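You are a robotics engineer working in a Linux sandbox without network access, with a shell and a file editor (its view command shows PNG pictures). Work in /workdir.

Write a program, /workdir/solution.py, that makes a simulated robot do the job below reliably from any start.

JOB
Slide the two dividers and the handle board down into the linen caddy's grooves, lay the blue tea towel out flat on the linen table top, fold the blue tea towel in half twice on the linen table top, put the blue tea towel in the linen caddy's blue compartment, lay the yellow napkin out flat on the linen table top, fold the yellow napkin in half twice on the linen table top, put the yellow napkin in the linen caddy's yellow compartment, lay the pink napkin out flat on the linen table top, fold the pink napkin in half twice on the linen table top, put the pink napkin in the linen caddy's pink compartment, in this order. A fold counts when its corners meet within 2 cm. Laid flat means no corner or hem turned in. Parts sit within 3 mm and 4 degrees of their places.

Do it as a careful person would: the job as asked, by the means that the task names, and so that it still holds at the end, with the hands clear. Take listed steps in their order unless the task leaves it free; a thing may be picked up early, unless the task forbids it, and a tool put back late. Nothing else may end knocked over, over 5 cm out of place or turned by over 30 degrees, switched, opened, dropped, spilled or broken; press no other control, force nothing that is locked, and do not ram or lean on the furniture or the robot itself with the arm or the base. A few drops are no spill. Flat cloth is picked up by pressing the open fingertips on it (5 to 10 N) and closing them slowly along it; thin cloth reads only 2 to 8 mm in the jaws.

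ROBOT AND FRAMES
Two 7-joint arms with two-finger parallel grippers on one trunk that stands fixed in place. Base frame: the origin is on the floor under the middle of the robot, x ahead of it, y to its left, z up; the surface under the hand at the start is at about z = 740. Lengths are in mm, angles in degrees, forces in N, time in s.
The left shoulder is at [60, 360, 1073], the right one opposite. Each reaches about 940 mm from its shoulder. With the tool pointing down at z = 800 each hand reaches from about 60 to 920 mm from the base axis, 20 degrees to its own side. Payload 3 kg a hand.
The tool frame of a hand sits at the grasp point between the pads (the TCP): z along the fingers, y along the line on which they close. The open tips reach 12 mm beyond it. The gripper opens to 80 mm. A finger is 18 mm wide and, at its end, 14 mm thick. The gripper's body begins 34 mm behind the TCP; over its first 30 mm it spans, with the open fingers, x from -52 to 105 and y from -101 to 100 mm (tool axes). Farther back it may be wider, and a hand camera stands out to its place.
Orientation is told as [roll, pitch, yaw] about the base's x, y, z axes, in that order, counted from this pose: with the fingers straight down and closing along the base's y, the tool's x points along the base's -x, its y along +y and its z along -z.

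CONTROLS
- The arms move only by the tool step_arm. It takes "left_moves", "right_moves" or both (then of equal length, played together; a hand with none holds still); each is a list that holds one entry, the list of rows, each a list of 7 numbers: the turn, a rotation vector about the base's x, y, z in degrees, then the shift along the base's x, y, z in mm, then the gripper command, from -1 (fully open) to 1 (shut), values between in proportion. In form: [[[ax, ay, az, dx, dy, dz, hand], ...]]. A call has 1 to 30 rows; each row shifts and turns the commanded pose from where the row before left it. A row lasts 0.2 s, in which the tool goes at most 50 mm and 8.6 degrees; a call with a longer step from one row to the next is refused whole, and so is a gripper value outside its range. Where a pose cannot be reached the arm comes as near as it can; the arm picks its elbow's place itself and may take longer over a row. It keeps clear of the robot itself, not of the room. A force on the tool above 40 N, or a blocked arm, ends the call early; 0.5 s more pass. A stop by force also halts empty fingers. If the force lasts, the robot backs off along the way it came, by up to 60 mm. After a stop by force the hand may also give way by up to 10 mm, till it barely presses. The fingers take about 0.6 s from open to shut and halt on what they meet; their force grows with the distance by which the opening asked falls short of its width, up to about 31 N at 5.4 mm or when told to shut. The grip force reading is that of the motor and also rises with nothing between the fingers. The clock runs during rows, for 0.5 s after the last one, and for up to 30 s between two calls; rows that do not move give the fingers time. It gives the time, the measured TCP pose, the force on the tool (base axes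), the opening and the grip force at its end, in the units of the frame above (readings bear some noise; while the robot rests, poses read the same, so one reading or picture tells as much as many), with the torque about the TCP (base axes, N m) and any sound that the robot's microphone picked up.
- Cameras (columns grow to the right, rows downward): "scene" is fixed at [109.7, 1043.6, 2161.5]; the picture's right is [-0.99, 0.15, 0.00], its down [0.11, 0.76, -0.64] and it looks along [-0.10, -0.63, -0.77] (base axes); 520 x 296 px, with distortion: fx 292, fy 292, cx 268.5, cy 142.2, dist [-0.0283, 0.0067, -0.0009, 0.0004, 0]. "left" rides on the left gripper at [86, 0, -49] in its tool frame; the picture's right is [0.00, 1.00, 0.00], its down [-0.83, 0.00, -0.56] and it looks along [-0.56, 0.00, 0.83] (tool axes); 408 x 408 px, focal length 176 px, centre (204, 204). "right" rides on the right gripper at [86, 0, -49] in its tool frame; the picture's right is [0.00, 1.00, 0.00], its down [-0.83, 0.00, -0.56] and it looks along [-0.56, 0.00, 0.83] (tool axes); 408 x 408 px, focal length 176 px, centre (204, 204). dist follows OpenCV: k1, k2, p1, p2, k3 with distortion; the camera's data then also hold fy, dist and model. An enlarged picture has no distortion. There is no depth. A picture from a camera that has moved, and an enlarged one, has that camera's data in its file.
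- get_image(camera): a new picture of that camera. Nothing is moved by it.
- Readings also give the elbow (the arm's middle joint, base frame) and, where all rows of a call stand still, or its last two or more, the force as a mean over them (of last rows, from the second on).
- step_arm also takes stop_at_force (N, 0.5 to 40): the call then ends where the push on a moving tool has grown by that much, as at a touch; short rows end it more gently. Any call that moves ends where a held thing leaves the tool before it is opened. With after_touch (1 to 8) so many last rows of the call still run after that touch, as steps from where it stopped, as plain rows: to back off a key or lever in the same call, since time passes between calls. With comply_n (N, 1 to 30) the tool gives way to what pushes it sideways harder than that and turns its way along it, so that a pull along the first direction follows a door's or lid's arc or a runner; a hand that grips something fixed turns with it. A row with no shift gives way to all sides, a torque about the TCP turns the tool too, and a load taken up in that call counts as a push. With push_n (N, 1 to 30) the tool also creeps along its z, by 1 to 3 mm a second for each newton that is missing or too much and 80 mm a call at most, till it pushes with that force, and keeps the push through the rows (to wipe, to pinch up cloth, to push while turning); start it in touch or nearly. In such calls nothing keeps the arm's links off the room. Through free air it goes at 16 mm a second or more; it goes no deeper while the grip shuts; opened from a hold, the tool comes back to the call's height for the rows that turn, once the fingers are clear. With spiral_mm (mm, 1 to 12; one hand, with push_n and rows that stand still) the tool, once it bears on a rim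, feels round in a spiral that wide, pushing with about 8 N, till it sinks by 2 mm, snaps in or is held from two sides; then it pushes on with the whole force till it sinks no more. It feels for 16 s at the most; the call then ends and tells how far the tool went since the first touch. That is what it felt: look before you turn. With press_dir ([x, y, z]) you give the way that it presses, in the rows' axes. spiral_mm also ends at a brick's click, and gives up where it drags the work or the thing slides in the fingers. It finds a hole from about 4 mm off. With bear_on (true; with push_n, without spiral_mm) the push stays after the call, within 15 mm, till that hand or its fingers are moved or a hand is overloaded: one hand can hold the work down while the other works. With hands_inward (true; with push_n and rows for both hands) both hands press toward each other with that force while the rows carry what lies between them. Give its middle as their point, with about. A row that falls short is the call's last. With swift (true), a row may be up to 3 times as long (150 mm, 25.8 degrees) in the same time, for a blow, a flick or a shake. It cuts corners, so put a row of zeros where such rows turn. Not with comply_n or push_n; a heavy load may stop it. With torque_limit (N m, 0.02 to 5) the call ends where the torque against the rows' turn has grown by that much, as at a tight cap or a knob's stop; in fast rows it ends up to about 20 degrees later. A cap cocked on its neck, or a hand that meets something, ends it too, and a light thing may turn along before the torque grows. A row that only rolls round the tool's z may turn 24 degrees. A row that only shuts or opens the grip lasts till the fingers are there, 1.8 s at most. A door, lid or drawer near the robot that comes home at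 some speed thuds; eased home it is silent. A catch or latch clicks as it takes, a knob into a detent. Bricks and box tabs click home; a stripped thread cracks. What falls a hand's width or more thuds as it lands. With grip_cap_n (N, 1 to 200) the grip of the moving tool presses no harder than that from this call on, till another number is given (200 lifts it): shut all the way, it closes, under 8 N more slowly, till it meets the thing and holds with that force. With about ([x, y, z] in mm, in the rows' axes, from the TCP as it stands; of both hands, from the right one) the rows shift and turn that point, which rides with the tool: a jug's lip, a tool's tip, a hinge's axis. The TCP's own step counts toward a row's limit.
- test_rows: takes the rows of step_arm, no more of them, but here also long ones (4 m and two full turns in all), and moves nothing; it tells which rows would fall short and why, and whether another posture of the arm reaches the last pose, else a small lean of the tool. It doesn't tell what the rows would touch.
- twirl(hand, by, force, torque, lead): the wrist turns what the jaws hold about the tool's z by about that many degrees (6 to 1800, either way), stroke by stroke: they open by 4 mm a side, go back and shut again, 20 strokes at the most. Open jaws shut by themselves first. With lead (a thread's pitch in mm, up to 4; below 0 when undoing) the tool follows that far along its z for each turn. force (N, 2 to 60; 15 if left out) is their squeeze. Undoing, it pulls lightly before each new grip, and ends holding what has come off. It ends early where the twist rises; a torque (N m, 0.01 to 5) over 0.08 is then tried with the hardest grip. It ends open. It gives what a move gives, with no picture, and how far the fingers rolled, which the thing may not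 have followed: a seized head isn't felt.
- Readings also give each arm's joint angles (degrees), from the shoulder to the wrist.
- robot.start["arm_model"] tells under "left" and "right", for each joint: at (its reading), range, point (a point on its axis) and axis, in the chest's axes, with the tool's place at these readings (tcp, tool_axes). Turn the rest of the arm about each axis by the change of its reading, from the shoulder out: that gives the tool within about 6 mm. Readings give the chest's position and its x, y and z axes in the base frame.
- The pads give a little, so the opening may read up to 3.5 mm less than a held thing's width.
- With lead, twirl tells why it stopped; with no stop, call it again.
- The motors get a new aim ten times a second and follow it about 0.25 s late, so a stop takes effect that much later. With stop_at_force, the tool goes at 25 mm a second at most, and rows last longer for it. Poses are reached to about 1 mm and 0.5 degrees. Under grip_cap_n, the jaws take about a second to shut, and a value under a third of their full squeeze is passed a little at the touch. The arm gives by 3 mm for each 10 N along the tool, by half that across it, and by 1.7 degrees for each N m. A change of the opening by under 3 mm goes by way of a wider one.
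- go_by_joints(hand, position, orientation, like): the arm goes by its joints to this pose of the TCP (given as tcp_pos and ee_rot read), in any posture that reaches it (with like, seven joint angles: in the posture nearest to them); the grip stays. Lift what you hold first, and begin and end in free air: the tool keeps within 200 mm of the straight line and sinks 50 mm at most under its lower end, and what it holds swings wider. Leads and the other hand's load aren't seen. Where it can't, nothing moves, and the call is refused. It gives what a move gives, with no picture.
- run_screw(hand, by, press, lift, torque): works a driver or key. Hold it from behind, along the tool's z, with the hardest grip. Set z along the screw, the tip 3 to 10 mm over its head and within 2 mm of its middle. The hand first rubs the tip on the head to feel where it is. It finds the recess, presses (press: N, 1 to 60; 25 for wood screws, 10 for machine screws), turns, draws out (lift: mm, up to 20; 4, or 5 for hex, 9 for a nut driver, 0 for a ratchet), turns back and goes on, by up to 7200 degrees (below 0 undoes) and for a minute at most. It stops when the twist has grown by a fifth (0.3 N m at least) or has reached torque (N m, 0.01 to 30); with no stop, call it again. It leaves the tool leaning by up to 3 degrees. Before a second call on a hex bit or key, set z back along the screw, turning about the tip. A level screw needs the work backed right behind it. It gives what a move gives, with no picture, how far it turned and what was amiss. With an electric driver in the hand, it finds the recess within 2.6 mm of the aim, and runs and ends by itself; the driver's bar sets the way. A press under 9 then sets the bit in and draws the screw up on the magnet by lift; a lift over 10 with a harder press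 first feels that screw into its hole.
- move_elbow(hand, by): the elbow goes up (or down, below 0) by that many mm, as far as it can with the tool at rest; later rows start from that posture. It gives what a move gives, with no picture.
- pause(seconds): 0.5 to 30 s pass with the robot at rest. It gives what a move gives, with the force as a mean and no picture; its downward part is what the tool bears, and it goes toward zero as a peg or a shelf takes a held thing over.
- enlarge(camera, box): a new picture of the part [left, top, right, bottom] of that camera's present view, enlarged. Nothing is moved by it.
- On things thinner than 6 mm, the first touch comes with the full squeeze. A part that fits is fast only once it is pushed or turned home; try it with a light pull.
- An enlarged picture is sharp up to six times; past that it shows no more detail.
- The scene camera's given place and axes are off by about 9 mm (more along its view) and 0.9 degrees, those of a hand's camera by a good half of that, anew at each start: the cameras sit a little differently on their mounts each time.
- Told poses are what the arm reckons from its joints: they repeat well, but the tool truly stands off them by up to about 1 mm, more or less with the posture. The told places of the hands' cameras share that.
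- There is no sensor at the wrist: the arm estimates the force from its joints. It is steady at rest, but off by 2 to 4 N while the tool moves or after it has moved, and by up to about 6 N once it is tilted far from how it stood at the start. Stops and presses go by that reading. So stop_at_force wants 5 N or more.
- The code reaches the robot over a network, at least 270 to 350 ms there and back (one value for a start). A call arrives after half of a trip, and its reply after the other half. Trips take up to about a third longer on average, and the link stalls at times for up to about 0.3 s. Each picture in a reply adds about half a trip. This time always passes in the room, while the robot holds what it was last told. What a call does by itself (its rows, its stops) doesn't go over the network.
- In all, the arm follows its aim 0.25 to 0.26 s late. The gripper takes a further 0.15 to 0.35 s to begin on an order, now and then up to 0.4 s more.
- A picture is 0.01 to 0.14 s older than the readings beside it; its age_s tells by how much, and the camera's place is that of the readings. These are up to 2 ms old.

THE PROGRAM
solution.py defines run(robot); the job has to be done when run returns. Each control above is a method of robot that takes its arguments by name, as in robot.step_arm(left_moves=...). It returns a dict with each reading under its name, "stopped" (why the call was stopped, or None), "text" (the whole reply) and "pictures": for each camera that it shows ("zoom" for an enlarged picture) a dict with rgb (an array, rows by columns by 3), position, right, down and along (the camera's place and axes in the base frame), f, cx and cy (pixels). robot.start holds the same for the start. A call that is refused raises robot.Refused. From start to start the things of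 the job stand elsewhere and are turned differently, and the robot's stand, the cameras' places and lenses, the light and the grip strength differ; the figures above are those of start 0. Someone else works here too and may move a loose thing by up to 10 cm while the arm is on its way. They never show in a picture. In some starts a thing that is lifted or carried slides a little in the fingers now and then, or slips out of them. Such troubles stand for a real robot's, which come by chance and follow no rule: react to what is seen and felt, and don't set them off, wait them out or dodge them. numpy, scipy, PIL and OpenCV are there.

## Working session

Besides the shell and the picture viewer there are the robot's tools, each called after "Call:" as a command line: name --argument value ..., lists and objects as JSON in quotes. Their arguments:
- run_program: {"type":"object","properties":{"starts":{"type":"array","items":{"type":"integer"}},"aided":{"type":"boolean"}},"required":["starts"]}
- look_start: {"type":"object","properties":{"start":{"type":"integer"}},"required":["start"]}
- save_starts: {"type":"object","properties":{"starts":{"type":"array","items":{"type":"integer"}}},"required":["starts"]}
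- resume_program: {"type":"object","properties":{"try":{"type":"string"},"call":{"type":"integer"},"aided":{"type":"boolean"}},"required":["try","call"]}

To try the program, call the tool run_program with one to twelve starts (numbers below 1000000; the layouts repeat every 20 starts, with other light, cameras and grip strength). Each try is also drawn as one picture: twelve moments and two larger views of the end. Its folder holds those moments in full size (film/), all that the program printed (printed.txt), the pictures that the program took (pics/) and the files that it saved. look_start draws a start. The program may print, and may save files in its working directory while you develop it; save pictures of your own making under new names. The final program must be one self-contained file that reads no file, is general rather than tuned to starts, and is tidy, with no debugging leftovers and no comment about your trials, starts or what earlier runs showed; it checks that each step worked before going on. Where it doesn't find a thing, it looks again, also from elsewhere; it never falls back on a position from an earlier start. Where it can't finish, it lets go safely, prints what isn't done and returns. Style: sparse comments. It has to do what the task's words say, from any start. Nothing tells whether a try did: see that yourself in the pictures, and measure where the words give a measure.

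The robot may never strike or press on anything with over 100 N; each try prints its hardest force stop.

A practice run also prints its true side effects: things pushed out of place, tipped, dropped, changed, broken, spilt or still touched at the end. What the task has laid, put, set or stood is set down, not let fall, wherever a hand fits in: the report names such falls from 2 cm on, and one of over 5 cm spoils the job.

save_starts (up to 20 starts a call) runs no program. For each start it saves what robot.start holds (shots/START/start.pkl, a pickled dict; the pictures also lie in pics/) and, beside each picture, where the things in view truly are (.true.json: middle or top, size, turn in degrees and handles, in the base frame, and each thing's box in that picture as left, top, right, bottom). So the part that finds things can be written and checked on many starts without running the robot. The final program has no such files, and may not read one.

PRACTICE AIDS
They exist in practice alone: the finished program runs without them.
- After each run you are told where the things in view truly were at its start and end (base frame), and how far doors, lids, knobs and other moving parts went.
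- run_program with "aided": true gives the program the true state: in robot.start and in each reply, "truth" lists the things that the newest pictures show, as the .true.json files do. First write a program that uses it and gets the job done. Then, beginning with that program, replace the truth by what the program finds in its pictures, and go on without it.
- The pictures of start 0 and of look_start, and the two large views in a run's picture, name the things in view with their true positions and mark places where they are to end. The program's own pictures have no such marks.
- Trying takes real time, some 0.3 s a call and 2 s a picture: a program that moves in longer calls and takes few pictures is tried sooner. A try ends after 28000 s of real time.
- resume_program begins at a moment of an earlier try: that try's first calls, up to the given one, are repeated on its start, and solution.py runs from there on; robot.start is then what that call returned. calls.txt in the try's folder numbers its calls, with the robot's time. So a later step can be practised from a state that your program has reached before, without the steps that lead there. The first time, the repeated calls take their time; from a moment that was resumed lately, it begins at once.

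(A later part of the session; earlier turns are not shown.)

View /workdir/view/a.png

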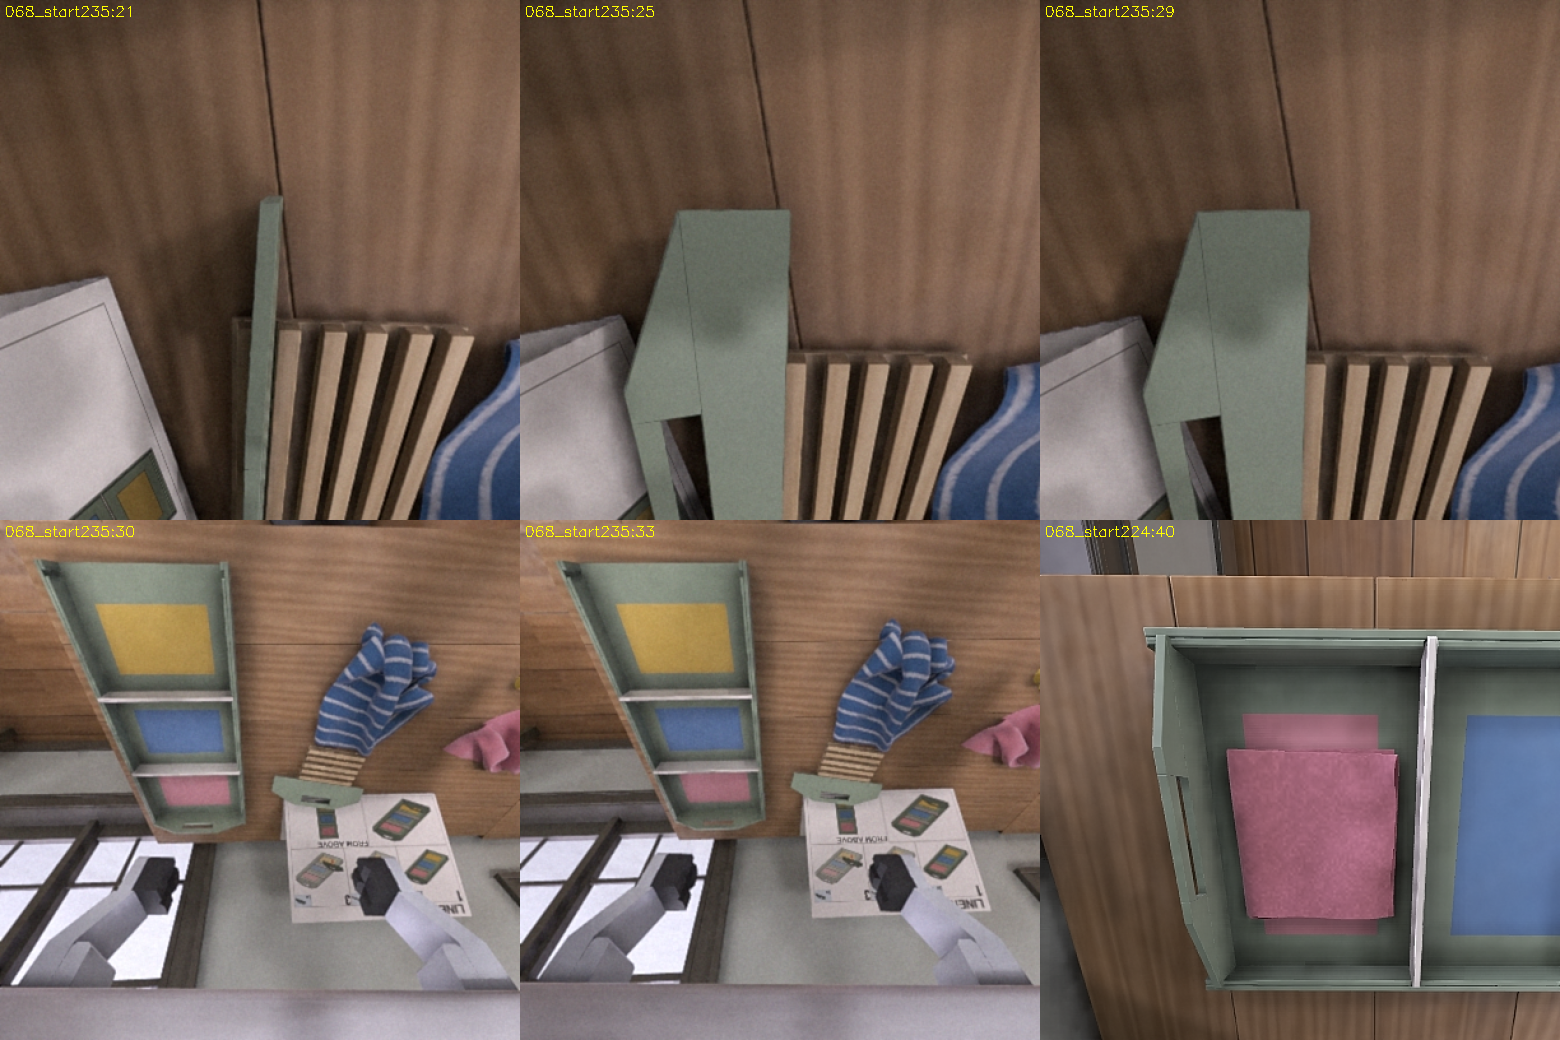

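```bash
cd /workdir; wc -l src/*.py; cat exp/k0.py; cat exp/k2.py
```

```text
  227 src/a_core.py
  248 src/b_view.py
  174 src/c1_caddy.py
  477 src/c2_boards.py
  739 src/d_cloth.py
   18 src/e_run.py
 1883 total
def C(s):
    t = things(s.cloth.name); return np.array(t[0]['own_corners']) if t else None
def op(s):
    t = things(s.cloth.name); return t[0]['lies_open'] if t else -1
def gaps(s):
    c = C(s); return c is not None and np.round([norm(c[i] - c[j]) for i, j in ((0, 1), (1, 2), (2, 3), (3, 0), (0, 2), (1, 3))]).astype(int).tolist()
def ob(o): return o and f'mid {o.middle.round()} f {o.facing:.0f} d {o.depth:.0f} w {o.width:.0f}'
def on_look(s, sh, *a):
    if D.t > D.cap: raise Failed('too long')
    D.last = (s.plan, sh, f'{s.cloth.colour[0]} {op(s)}', D.n); draw(s.plan, sh, s.cloth.name, [], D.last[2])
    pickle.dump(dict(mount=s.eyes.mount, wood=s.eyes.wood, caddy=s.table.caddy, front=s.table.front, holder=s.table.holder), open('cal.pkl', 'wb'))
    log('look', D.n, s.cloth.colour, f'area {sh.area / s.cloth.long / s.cloth.short:.2f} open {op(s)}')
def pre_pinch(s, grips):
    draw(D.last[0], D.last[1], s.cloth.name, [g.at for g in grips.values()], D.last[2])
def rel(s, facing, origin):
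    c = C(s)
    return c is not None and np.round(np.c_[(c[:, :2] - origin) @ along(facing), (c[:, :2] - origin) @ along(facing + 90), c[:, 2] - 740]).astype(int).tolist()
hook(Linen, 'look', on_look, tag('look'))
hook(Linen, 'pinch', None, pre_pinch)
hook(Linen, 'gather', lambda s, r, g: log(' pinch', s.holds(g), [(h[0], s.arms.width(h), int(w.turn[2]), round(float(s.arms.at(h)[2]))) for h, w in g.items()], D.pressed), lambda s, g: setattr(D, 'pressed', [(round(float(s.arms.force(h)[2])), round(float(s.arms.at(h)[2]), 1)) for h in g]))
hook(Linen, 'stance', lambda s, r, g: log(' grasp', round(float(g.score), 2), int(norm(np.subtract(*g.ends))), 'whole' * bool(g.whole), 'edge' * g.side, 'OK' if r else 'no'))
hook(Linen, 'touch_down', lambda s, r, g, *a: None if r else log(' NO TOUCH', [(s.arms.at(h), w.at, s.arms.force(h)[2]) for h, w in g.items()]))
hook(Linen, 'tighten', lambda s, r, *a: log(' taut', r and round(r), [s.arms.width(h) for h in HANDS]))
hook(Linen, 'dog_eared', lambda s, r, *a: log(' EAR') if r else None, tag('corner')); hook(Linen, 'shortest_hem', None, lambda s, *a: log(' tuck'))
hook(Linen, 'stowing', None, lambda s, l, y, t: log(' route', y, t))
for n in ('turn_out', 'spread', 'smooth', 'trail', 'put_down'): hook(Linen, n, None, lambda s, *a, n=n: log(' ' + n))
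hook(Linen, 'choose_lane', lambda s, r: log('LANE', s.cloth.colour, round(s.lane), 'right', round(s.table.right), 'front', round(s.table.front)), tag('lane'))
def on_flat(s, r, sh):
    if sh.area < .9 * s.cloth.long * s.cloth.short: return
    o = oblong(sh); log('FLAT' if r else 'not flat', ob(o), np.linalg.norm(o.corners - np.roll(o.corners, -1, 0), axis=1).round(), np.round([sh.depth(c) for c in o.corners]), 'true', gaps(s), rel(s, o.facing, o.middle))
hook(Linen, 'is_flat', on_flat)
def on_measure(s, r, middle, size, corners):
    sh = D.last[1]; o = oblong(sh); log('FOLD', bool(r), ob(o), 'excess', *[(spans(sh, o, c) - size).round() for c in corners], np.round([sh.depth(c) for c in o.corners]), 'true', gaps(s), rel(s, o.facing, o.middle))
    if len(corners) == 1 and D.close:
        c = raised(o.corners[1] + (-12, 12), TABLE + 4); D.tag = 'corner'; s.eyes.go('right', c + (20, -60, 170), SQUARE_ON['right'] + (0, 12, 0))
        v = s.eyes.close_up('right', [c + (x, y, 0) for x in (-45, 45) for y in (-45, 45)]); cv2.imwrite('s%03d_corner.png' % D.n, np.ascontiguousarray(v.rgb[..., ::-1]))
D.close = False
hook(Linen, 'measure', on_measure); hook(Linen, 'shove', None, lambda s, p, by: log('shove', p.round(), round(by)))
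def shot(s, h, name):
    p = s.arms.at(h); D.tag = name; v = s.eyes.close_up(h, [p + (x, y, z) for x in (-75, 60) for y in (-70, 70) for z in (20, -25)])
    cv2.imwrite('s%03d_%s.png' % (D.n, name), np.ascontiguousarray(v.rgb[..., ::-1])); log(' ', name, s.arms.width(h), gaps(s), rel(s, 0, p[:2]))
hook(Linen, 'edge_lean', lambda s, r, w: log(' station', r, np.round(list(w.values()))))
hook(Linen, 'far_hem', lambda s, r, w: log(' far', r and round(r), 'depth', round(w.depth), 'true', rel(s, 0, vec(s.table.front, s.place[1]))), tag('far'))
hook(Linen, 'fetch', None, lambda s: log(' fetch'))
hook(Linen, 'clasp', lambda s, r, *a: log(' clasp', bool(r), [s.arms.width(h) for h in HANDS]))
hook(Linen, 'line_up', lambda s, r, f: log(' line_up', r and [(w.at.round(), w.turn.round()) for w in r[2][-1].values()]))
hook(Linen, '__init__', lambda s, *a: setattr(D, 'linen', s))
hook(Arms, 'poise', None, lambda s, h, f=0: log(' poise', f) if h == 'left' and f not in (30, 70) else None)
def on_stowed(s, r, packet):
    c = placed(s.table.caddy, (COMPARTMENTS[s.cloth.colour][0], 0)); p = D.points; w = np.histogram(p[:, 1], np.arange(-130, 131, 2))[0] / 2; w = w[w > 109]
    log('STOW', r, 'out', (np.abs(p) > (86, 126)).any(1).sum(), 2 * len(w) - round(packet.width), len(w) and round(np.median(w) - packet.depth), gaps(s), rel(s, 0, c))
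hook(Linen, 'stowed', on_stowed, tag('stowed')); hook(Linen, 'in_caddy', lambda s, r, *a: setattr(D, 'points', r))
def tb(board): return things('white divider' if board.height == 40 else 'caddy handle board')
hook(Fitter, 'find', None, tag('find')); hook(Fitter, 'rescue', None, lambda s, b, p, k: log('rescue', b.name, p.round()))
hook(Fitter, 'slide_in', lambda s, r, *a: None if r else log('NOT IN', [s.arms.width(h) for h in HANDS]))
hook(Fitter, 'fit', lambda s, r, b: log('seated', b.name, 'holder', s.table.holder.round(), [t['centre'] for t in things('slotted holder')]))
_run = run
def run(robot):
    robot = Spy(robot); D.cap = 1750; log('layout', layout(robot) if D.truth else '?')
    try: _run(robot)
    except Exception:
        import traceback; log(traceback.format_exc()[-700:]); raise
    log('END')
```

```bash
cd /workdir; cat src/a_core.py src/b_view.py
```

```text
"""Fit the linen caddy's boards, then lay out, fold and stow the three cloths."""
from collections import namedtuple

import cv2
import numpy as np
from scipy.optimize import least_squares
from scipy.spatial.transform import Rotation

TABLE = 740.0
TIP = 12.0
DOWN = TABLE + TIP + 2
CLEAR = TABLE + 120
HANDS = ('left', 'right')
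SIDE = {'left': 1, 'right': -1}
OTHER = {'left': 'right', 'right': 'left'}
CAMERA_AT = np.array([86.0, 0.0, -49.0])
CAMERA_AXES = np.array([[0, 1, 0], [-0.827, 0, -0.562], [-0.562, 0, 0.827]]).T
SHUT = 0.0
SQUARE_ON = {h: np.array([0.0, 0.0, -90 * SIDE[h]]) for h in HANDS}

# A way point: position, (roll, pitch, yaw) and opening; None keeps the last value.
Way = namedtuple('Way', 'at turn opening', defaults=(None, None, None))


class Failed(Exception):
    """A step could not be done."""


def vec(*values):
    return np.array(values, float)


def norm(v):
    return float(np.linalg.norm(v))


def unit(v):
    return np.asarray(v, float) / max(norm(v), 1e-9)


def heading(v):
    return float(np.degrees(np.arctan2(v[1], v[0])))


def along(angle):
    return vec(np.cos(np.radians(angle)), np.sin(np.radians(angle)))


def wrap(angle, middle=0.0, period=360.0):
    return middle + (angle - middle + period / 2) % period - period / 2


def tool_axes(turn):
    return Rotation.from_euler('xyz', turn, degrees=True).as_matrix() @ np.diag([-1.0, 1.0, -1.0])


def closing_along(hand, angle):
    """The upright orientation, camera outboard, whose fingers close along this heading."""
    return vec(0, 0, wrap(angle + 90, -80 * SIDE[hand], 180))


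def leaning(turn, towards, angle):
    """This orientation with the fingers tipped towards a level direction."""
    tip = Rotation.from_rotvec(np.cross((0, 0, -1), (*towards[:2], 0)) * angle, degrees=True)
    roll, pitch, yaw = (tip * Rotation.from_euler('xyz', turn, degrees=True)).as_euler('xyz', degrees=True)
    return vec(roll, pitch, wrap(yaw, turn[2]))


def across(v):
    return vec(-v[1], v[0])


class Arms:
    """Moves the two hands through way points and keeps their latest readings."""

    def __init__(self, robot):
        self.robot = robot
        self.now = dict(robot.start)
        self.opening = {h: self.width(h) if self.width(h) > 10 else SHUT for h in HANDS}

    def at(self, hand):
        return np.array(self.now[hand + '_tcp_pos'], float)

    def turn(self, hand):
        roll, pitch, yaw = self.now[hand + '_ee_rot']
        return vec(roll, pitch, wrap(yaw, -60 * SIDE[hand]))

    def force(self, hand):
        return np.array(self.now[hand + '_force'], float)

    def width(self, hand):
        return float(self.now[hand + '_gripper_width'])

    def rows(self, ways, step, least, swing=7.5):
        pose = {h: (self.at(h), self.turn(h)) for h in ways}
        opening = dict(self.opening)
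        rows = {h: [] for h in ways}
        for points in zip(*ways.values()):
            legs, count = {}, least
            for hand, point in zip(ways, points):
                at, turn = pose[hand]
                to = at if point.at is None else np.array(point.at, float)
                to_turn = turn if point.turn is None else np.array(point.turn, float)
                if point.opening is not None:
                    opening[hand] = point.opening
                legs[hand] = (to - at, turn, to_turn - turn)
                pose[hand] = (to, to_turn)
                count = max(count, norm(to - at) / step, norm(to_turn - turn) / swing)
            count = int(np.ceil(count))
            for hand, (shift, turn, change) in legs.items():
                for i in range(count):
                    a, b = (tool_axes(turn + change * k / count) for k in (i, i + 1))
                    spin = Rotation.from_matrix(b @ a.T).as_rotvec(degrees=True)
                    grip = np.clip(1 - opening[hand] / 40, -1, 1)
                    rows[hand].append([float(v) for v in (*spin, *(shift / count), grip)])
        return rows, opening

    def follow(self, ways, step=45.0, least=1, rest=0, **options):
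        """Runs the way points; gives why the move ended early or fell short, else None."""
        rows, self.opening = self.rows(ways, step, least)
        for hand in rows:
            rows[hand] += [[0.0] * 6 + rows[hand][-1][6:]] * rest
        trouble = None
        for i in range(0, len(rows[hand]), 30):
            moves = {h + '_moves': [rows[h][i:i + 30]] for h in rows}
            reply = self.robot.step_arm(**moves, **options)
            self.now.update(reply)
            if reply['stopped']:
                return reply['stopped']
            if 'out of reach' in reply['text']:
                trouble = 'out of reach'
        return trouble

    def can(self, ways, step=1e6, swing=30.0):
        rows, _ = self.rows(ways, step, 1, swing)
        return 'fall short' not in self.robot.test_rows(**{h + '_moves': [rows[h][:30]] for h in rows})['text']

    def move(self, ways, **options):
        return self.follow({h: [way] for h, way in ways.items()}, **options)

    def rise(self, height=CLEAR):
        low = [h for h in HANDS if self.at(h)[2] < height - 10]
        if low:
            self.move({h: Way((*self.at(h)[:2], height)) for h in low})

    def make_room(self, hand, y):
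        """The way point that keeps this hand out of the way of the other one at y."""
        aside = SIDE[hand] * max(330, SIDE[hand] * y + 420)
        if SIDE[hand] * (self.at(hand)[1] - aside) > -10 and self.at(hand)[2] > 1000:
            return Way()
        return Way((420, aside, 1080), SQUARE_ON[hand], 80)

    def travel(self, ways):
        """Moves through free air; a hand without a way point makes room."""
        self.rise()
        hand, way = next(iter(ways.items()))
        return self.move({OTHER[hand]: self.make_room(OTHER[hand], way.at[1]), **ways})

    def off(self, hand, way):
        """How far the hand is from a way point, a degree counting as 2 mm."""
        twist = Rotation.from_matrix(tool_axes(way.turn) @ tool_axes(self.turn(hand)).T).magnitude()
        return norm(way.at - self.at(hand)) + 2 * np.degrees(twist)

    def unwind(self, hand):
        """Takes an empty hand's arm back to the posture it began in."""
        start = self.robot.start
        self.rise(TABLE + 300)
        try:
            self.now.update(self.robot.go_by_joints(hand=hand, position=start[hand + '_tcp_pos'],
                                                    orientation=start[hand + '_ee_rot'], like=start[hand + '_joint angles']))
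        except self.robot.Refused:
            pass

    def poise(self, hand, flare=70.0):
        """Swings the elbow of an empty hand outwards, where it is out of the other arm's way."""
        model, at, turn = self.robot.start['arm_model'][hand], self.at(hand), self.turn(hand)
        chest, shoulder = np.array(self.now['chest position']), np.array(model['point'][0])
        outward = raised(across(unit((at - chest - shoulder)[:2])), 0) * SIDE[hand]
        if abs((self.now[hand + '_elbow'] - chest - shoulder) @ outward - flare) < 45:
            return

        def misfit(angles):
            points = np.array([model['point'][3], model['tcp']], float)
            axes = np.array(model['tool_axes']).T
            for k in range(6, -1, -1):
                spin = Rotation.from_rotvec(np.multiply(model['axis'][k], angles[k] - model['at'][k]), degrees=True)
                moved = slice(int(k > 2), None)
                points[moved] = spin.apply(points[moved] - model['point'][k]) + model['point'][k]
                axes = spin.as_matrix() @ axes
            return np.r_[points[1] + chest - at, 100 * (axes - tool_axes(turn)).ravel(),
                         0.3 * ((points[0] - shoulder) @ outward - flare), 0.02 * angles[[2, 4]]]

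        low, high = np.transpose(model['range'])
        guess = np.clip(np.add(model['at'], [0] * 6 + [SIDE[hand] * turn[2]]), low + 6, high - 6)
        like = least_squares(misfit, guess, bounds=(low + 5, high - 5)).x
        try:
            self.now.update(self.robot.go_by_joints(hand=hand, position=at.tolist(), like=like.tolist(),
                                                    orientation=self.now[hand + '_ee_rot']))
        except self.robot.Refused:
            pass

    def settle(self, hand, way, within):
        """Repeats a move till the hand is this near to it."""
        for _ in range(6):
            if self.off(hand, way) < within:
                return
            self.move({hand: way})

    def shift(self, hands, by, **options):
        return self.move({h: Way(self.at(h) + by) for h in hands}, **options)

    def grip(self, hands, opening, **options):
        return self.move({h: Way(opening=opening) for h in hands}, **options)

    def release(self):
        """Sets down whatever the hands hold and takes them clear."""
        holding = [h for h in HANDS if self.opening[h] == SHUT and self.width(h) > 0.8]
        if holding:
            self.move({h: Way((*self.at(h)[:2], DOWN)) for h in holding}, step=5, stop_at_force=6)
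        self.grip(HANDS, 50)
        self.rise(TABLE + 250)

    def press(self, hands, force):
        for _ in range(3):
            self.move({h: Way() for h in hands}, least=4, push_n=force)
            if all(self.force(h)[2] > force - 2.5 for h in hands):
                return


class View:
    """A picture with its camera's pose, corrected by the mount's measured error."""

    def __init__(self, picture, mount=np.zeros(6)):
        self.rgb = picture.get('rgb')
        self.f, self.centre = float(picture['f']), vec(picture['cx'], picture['cy'])
        self.told = (np.array(picture['position'], float),
                     np.array([picture['right'], picture['down'], picture['along']], float).T)
        self.correct(mount)

    def correct(self, mount):
        position, axes = self.told
        self.position = position + axes @ mount[:3]
        self.axes = axes @ Rotation.from_rotvec(mount[3:], degrees=True).as_matrix()

    def pixel(self, points):
        local = (np.asarray(points, float) - self.position) @ self.axes
        return self.centre + self.f * local[..., :2] / np.maximum(local[..., 2:], 1e-3)

    def ray(self, pixels):
        flat = (np.asarray(pixels, float) - self.centre) / self.f
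        return np.concatenate([flat, np.ones_like(flat[..., :1])], -1) @ self.axes.T

    def ground(self, pixels, z):
        ray = self.ray(pixels)
        return self.position + ray * (z - self.position[2]) / ray[..., 2:]

    def depth(self, points):
        return (np.asarray(points, float) - self.position) @ self.axes[:, 2]

    def past_fingers(self):
        """Which pixels the hand's own fingers cannot cover."""
        rows = (np.arange(len(self.rgb)) - self.centre[1]) / self.f < 0.3
        return np.repeat(rows[:, None], self.rgb.shape[1], 1)


def sample(image, pixels):
    """The picture's values at these pixels; NaN outside it."""
    pixels = (pixels - 0.5).astype(np.float32)
    return cv2.remap(image.astype(np.float32), pixels[..., 0], pixels[..., 1], cv2.INTER_LINEAR,
                     borderMode=cv2.BORDER_CONSTANT, borderValue=(np.nan,) * 3)


class Plan:
    """A view mapped onto a level plane: rows run along x, columns along y."""

    def __init__(self, view, low, high, z, cell=1):
        self.low = np.array(low, float)
        x, y = np.meshgrid(np.arange(low[0], high[0], cell), np.arange(low[1], high[1], cell), indexing='ij')
        self.xy = np.stack([x, y], -1)
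        self.rgb = sample(view.rgb, view.pixel(np.dstack([self.xy, np.full(x.shape, z)])))
        self.seen = np.isfinite(self.rgb).all(-1)
        self.rgb = np.nan_to_num(self.rgb)

    def outline(self, mask):
        contours = cv2.findContours(mask.astype(np.uint8), cv2.RETR_EXTERNAL, cv2.CHAIN_APPROX_NONE)[0]
        return max(contours, key=cv2.contourArea)[:, 0, ::-1] + self.low if contours else None


def chroma(rgb, blur=1.2):
    logs = np.log(cv2.GaussianBlur(rgb.astype(np.float32), (0, 0), blur) + 4)
    return np.stack([logs[..., 0] - logs[..., 1], logs[..., 2] - logs[..., 1]], -1)


def ramp(values, zero, one):
    return np.clip((values - zero) / (one - zero), 0, 1)


def commonest(tints):
    """The densest tint among these."""
    counts, u, v = np.histogram2d(*tints.T, 100, [[-1, 1], [-1, 1]])
    i, j = np.unravel_index(cv2.GaussianBlur(counts, (0, 0), 1.5).argmax(), counts.shape)
    return vec(u[i] + 0.01, v[j] + 0.01)


def rim_marks(view, corners, level, reach):
    """Where the level drops across a convex body's outline: two corners and a pixel for each mark."""
    if view.depth(corners).min() < 10:
        return np.empty((0, 5))
    pixels = view.pixel(corners)
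    hull = cv2.convexHull(pixels.astype(np.float32), returnPoints=False)[:, 0]
    offsets = np.linspace(-reach, reach, 41)
    marks = []
    for i, j in zip(hull, np.roll(hull, -1)):
        count = int(np.clip(norm(corners[j] - corners[i]) / min(5, view.depth(corners).min() / 25), 6, 100))
        points = corners[i] + np.linspace(0.1, 0.9, count)[:, None] * (corners[j] - corners[i])
        outward = -across(unit(pixels[j] - pixels[i])) * view.f / view.depth(points)[:, None]
        profiles = sample(level, view.pixel(points)[:, None] + outward[:, None] * offsets[:, None])
        for pixel, out, profile in zip(view.pixel(points), outward, profiles):
            drop = profile[:-4] - profile[4:]
            k = int(np.argmax(drop))
            if np.isfinite(drop).all() and 0 < k < len(drop) - 1 and profile[:k + 1].max() - profile[k + 4:].min() > 0.45:
                weights = np.maximum(drop - 0.6 * drop[k], 0) * (np.abs(np.arange(len(drop)) - k) < 9)
                marks.append((i, j, *(pixel + out * (weights @ offsets[2:-2]) / weights.sum()), 1 / norm(out)))
    return np.array(marks).reshape(-1, 5)


def rim_gaps(view, corners, marks):
    """How far each mark lies off the outline, in mm."""
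    pixels = view.pixel(corners)
    first, second = pixels[marks[:, 0].astype(int)], pixels[marks[:, 1].astype(int)]
    way, to = second - first, marks[:, 2:4] - first
    return (way[:, 1] * to[:, 0] - way[:, 0] * to[:, 1]) / np.linalg.norm(way, axis=1) * marks[:, 4]


def fit_outlines(start, doubt, scene, reaches):
    """Adjusts the parameters until scene(parameters), a list of (view, corners, level), fits the pictures.

    Gives the parameters and the number of marks that agree with them."""
    start = found = np.array(start, float)
    for reach in reaches:
        marks = [rim_marks(*item, reach) for item in scene(found)]

        def misfit(values):
            gaps = [rim_gaps(view, corners, m) for (view, corners, _), m in zip(scene(values), marks)]
            return np.concatenate(gaps + [(values - start) / doubt * 0.3])

        found = least_squares(misfit, found, loss='soft_l1', f_scale=reach / 12, x_scale=doubt, max_nfev=40).x
    return found, int((np.abs(misfit(found)[:-len(found)]) < 0.8).sum())


def cloth_mask(plan, colour, wood):
    """Where the plan shows this cloth; tints are taken against the table's."""
    tint = chroma(plan.rgb) - wood
    near = plan.seen & (np.linalg.norm(tint, axis=-1) < 0.15)
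    if near.sum() > 2000:
        tint -= np.median(tint[near], 0)
    u, v = np.moveaxis(tint, -1, 0)
    if colour == 'yellow':
        core, rim = v + 1.3 * u < -0.36, v + 1.3 * u < -0.23
    elif colour == 'pink':
        core, rim = (v + 1.3 * u > 0.45) & (u > 0.08), (v + 1.3 * u > 0.3) & (u > -0.02)
    else:
        core, rim = (v - u > 0.85) & (v + u > -0.25), (v - u > 0.38) & (u < -0.12)
    core = cv2.morphologyEx((core & plan.seen).astype(np.uint8), cv2.MORPH_OPEN, np.ones((3, 3)))
    reach = cv2.dilate(core, cv2.getStructuringElement(cv2.MORPH_ELLIPSE, (25, 25)))
    mask = cv2.morphologyEx((rim & plan.seen & (reach > 0)).astype(np.uint8), cv2.MORPH_CLOSE, np.ones((3, 3)))
    return cv2.morphologyEx(mask, cv2.MORPH_OPEN, np.ones((3, 3)))


Corner = namedtuple('Corner', 'at inward quality index arms ends')


class Shape:
    """A cloth's outline on the table, with the points of it that look like corners."""

    def __init__(self, outline):
        closed = np.vstack([outline, outline[:1]]).astype(float)
        if cv2.contourArea(closed.astype(np.float32), True) < 0:
            closed = closed[::-1]
        closed[:-1] = sum(np.roll(closed[:-1], k, 0) for k in range(-2, 3)) / 5
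        closed[-1] = closed[0]
        length = np.r_[0, np.cumsum(np.linalg.norm(np.diff(closed, axis=0), axis=1))]
        self.points = np.stack([np.interp(np.arange(0, length[-1]), length, c) for c in closed.T], -1)
        self.contour = self.points.astype(np.float32)
        moments = cv2.moments(self.contour)
        self.area = moments['m00']
        self.middle = vec(moments['m10'], moments['m01']) / max(self.area, 1)
        self.corners = self.find_corners()

    def stretch(self, start, sense, first, last):
        return self.points[(start + sense * np.arange(first, last)) % len(self.points)]

    def depth(self, point):
        return cv2.pointPolygonTest(self.contour, (float(point[0]), float(point[1])), True)

    def straight_end(self, start, sense):
        """How far the outline runs straight from here."""
        best = 20
        for count in range(25, min(450, len(self.points) // 2), 5):
            run = self.stretch(start, sense, 3, count)
            way = unit(run[-1] - run[0])
            if np.abs((run - run[0]) @ vec(-way[1], way[0])).max() > 4 + 0.012 * count:
                break
            best = count
        return (start + sense * best) % len(self.points)

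    def find_corners(self):
        back = self.points - np.roll(self.points, 14, 0)
        ahead = np.roll(self.points, -14, 0) - self.points
        bend = np.degrees(np.arctan2(back[:, 0] * ahead[:, 1] - back[:, 1] * ahead[:, 0], (back * ahead).sum(1)))
        peak = np.max([np.roll(bend, k) for k in range(-12, 13)], 0)
        corners = []
        for i in np.flatnonzero((bend > 30) & (bend >= peak)):
            arms, anchors, rough = [], [], 0.0
            for sense in (1, -1):
                run = self.stretch(i, sense, 5, 36)
                _, spread, axes = np.linalg.svd(run - run.mean(0))
                arms.append(axes[0] * np.sign(axes[0] @ (run[-1] - run[0])))
                anchors.append(run.mean(0))
                rough = max(rough, spread[1] / np.sqrt(len(run)))
            angle = np.degrees(np.arccos(np.clip(arms[0] @ arms[1], -1, 1)))
            tip = self.points[i]
            blunt = 10.0
            if 25 < angle < 155:
                t = np.linalg.solve(np.array([arms[0], -arms[1]]).T, anchors[1] - anchors[0])
                blunt = norm(anchors[0] + t[0] * arms[0] - tip)
                if blunt < 6:
                    tip = anchors[0] + t[0] * arms[0]
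            quality = np.exp(-((angle - 90) / 18) ** 2 - (rough / 1.8) ** 2 - (blunt / 7) ** 2)
            ends = [self.straight_end(i, sense) for sense in (1, -1)]
            corners.append(Corner(tip, unit(arms[0] + arms[1]), float(quality), i, arms, ends))
        return corners


class Eyes:
    """Takes pictures with the hands' cameras."""

    def __init__(self, robot, arms):
        self.robot, self.arms = robot, arms
        self.mount = {h: np.zeros(6) for h in HANDS}
        self.wood = {}

    def go(self, hand, camera, turn):
        """Takes the hand's camera to this place."""
        way = Way(np.array(camera, float) - tool_axes(turn) @ CAMERA_AT, turn, 80)
        self.arms.travel({hand: way})
        if self.arms.off(hand, way) > 70:
            self.arms.unwind(hand)
            self.arms.travel({hand: way})

    def aim(self, hand, camera, points, yaw):
        """A close-up of these points from this place."""
        sight = unit(np.mean(points, 0) - camera)
        self.go(hand, camera, leaning(vec(0, 15, yaw), unit(sight[:2]), np.degrees(np.arccos(-sight[2]))))
        return self.close_up(hand, points)

    def whole(self, hand):
        return View(self.robot.get_image(camera=hand)['pictures'][hand], self.mount[hand])

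    def close_up(self, hand, points):
        """An enlarged picture that just holds these points."""
        axes = tool_axes(self.arms.turn(hand))
        right, down, ahead = (axes @ CAMERA_AXES).T
        guess = View(dict(position=self.arms.at(hand) + axes @ CAMERA_AT, right=right, down=down,
                          along=ahead, f=176, cx=204, cy=204), self.mount[hand])
        pixels = np.clip(guess.pixel(points), 0, 408)
        low, high = pixels.min(0), pixels.max(0)
        half = np.clip((high - low).max() / 2, 34, 204)
        middle = np.clip((low + high) / 2, half, 408 - half)
        box = [float(v) for v in (*(middle - half), *(middle + half))]
        return View(self.robot.enlarge(camera=hand, box=box)['pictures']['zoom'], self.mount[hand])

    def plan(self, hand, low, high, z=TABLE + 2):
        box = [(x, y, z) for x in (low[0], high[0]) for y in (low[1], high[1])]
        return Plan(self.close_up(hand, box), low, high, z)
```

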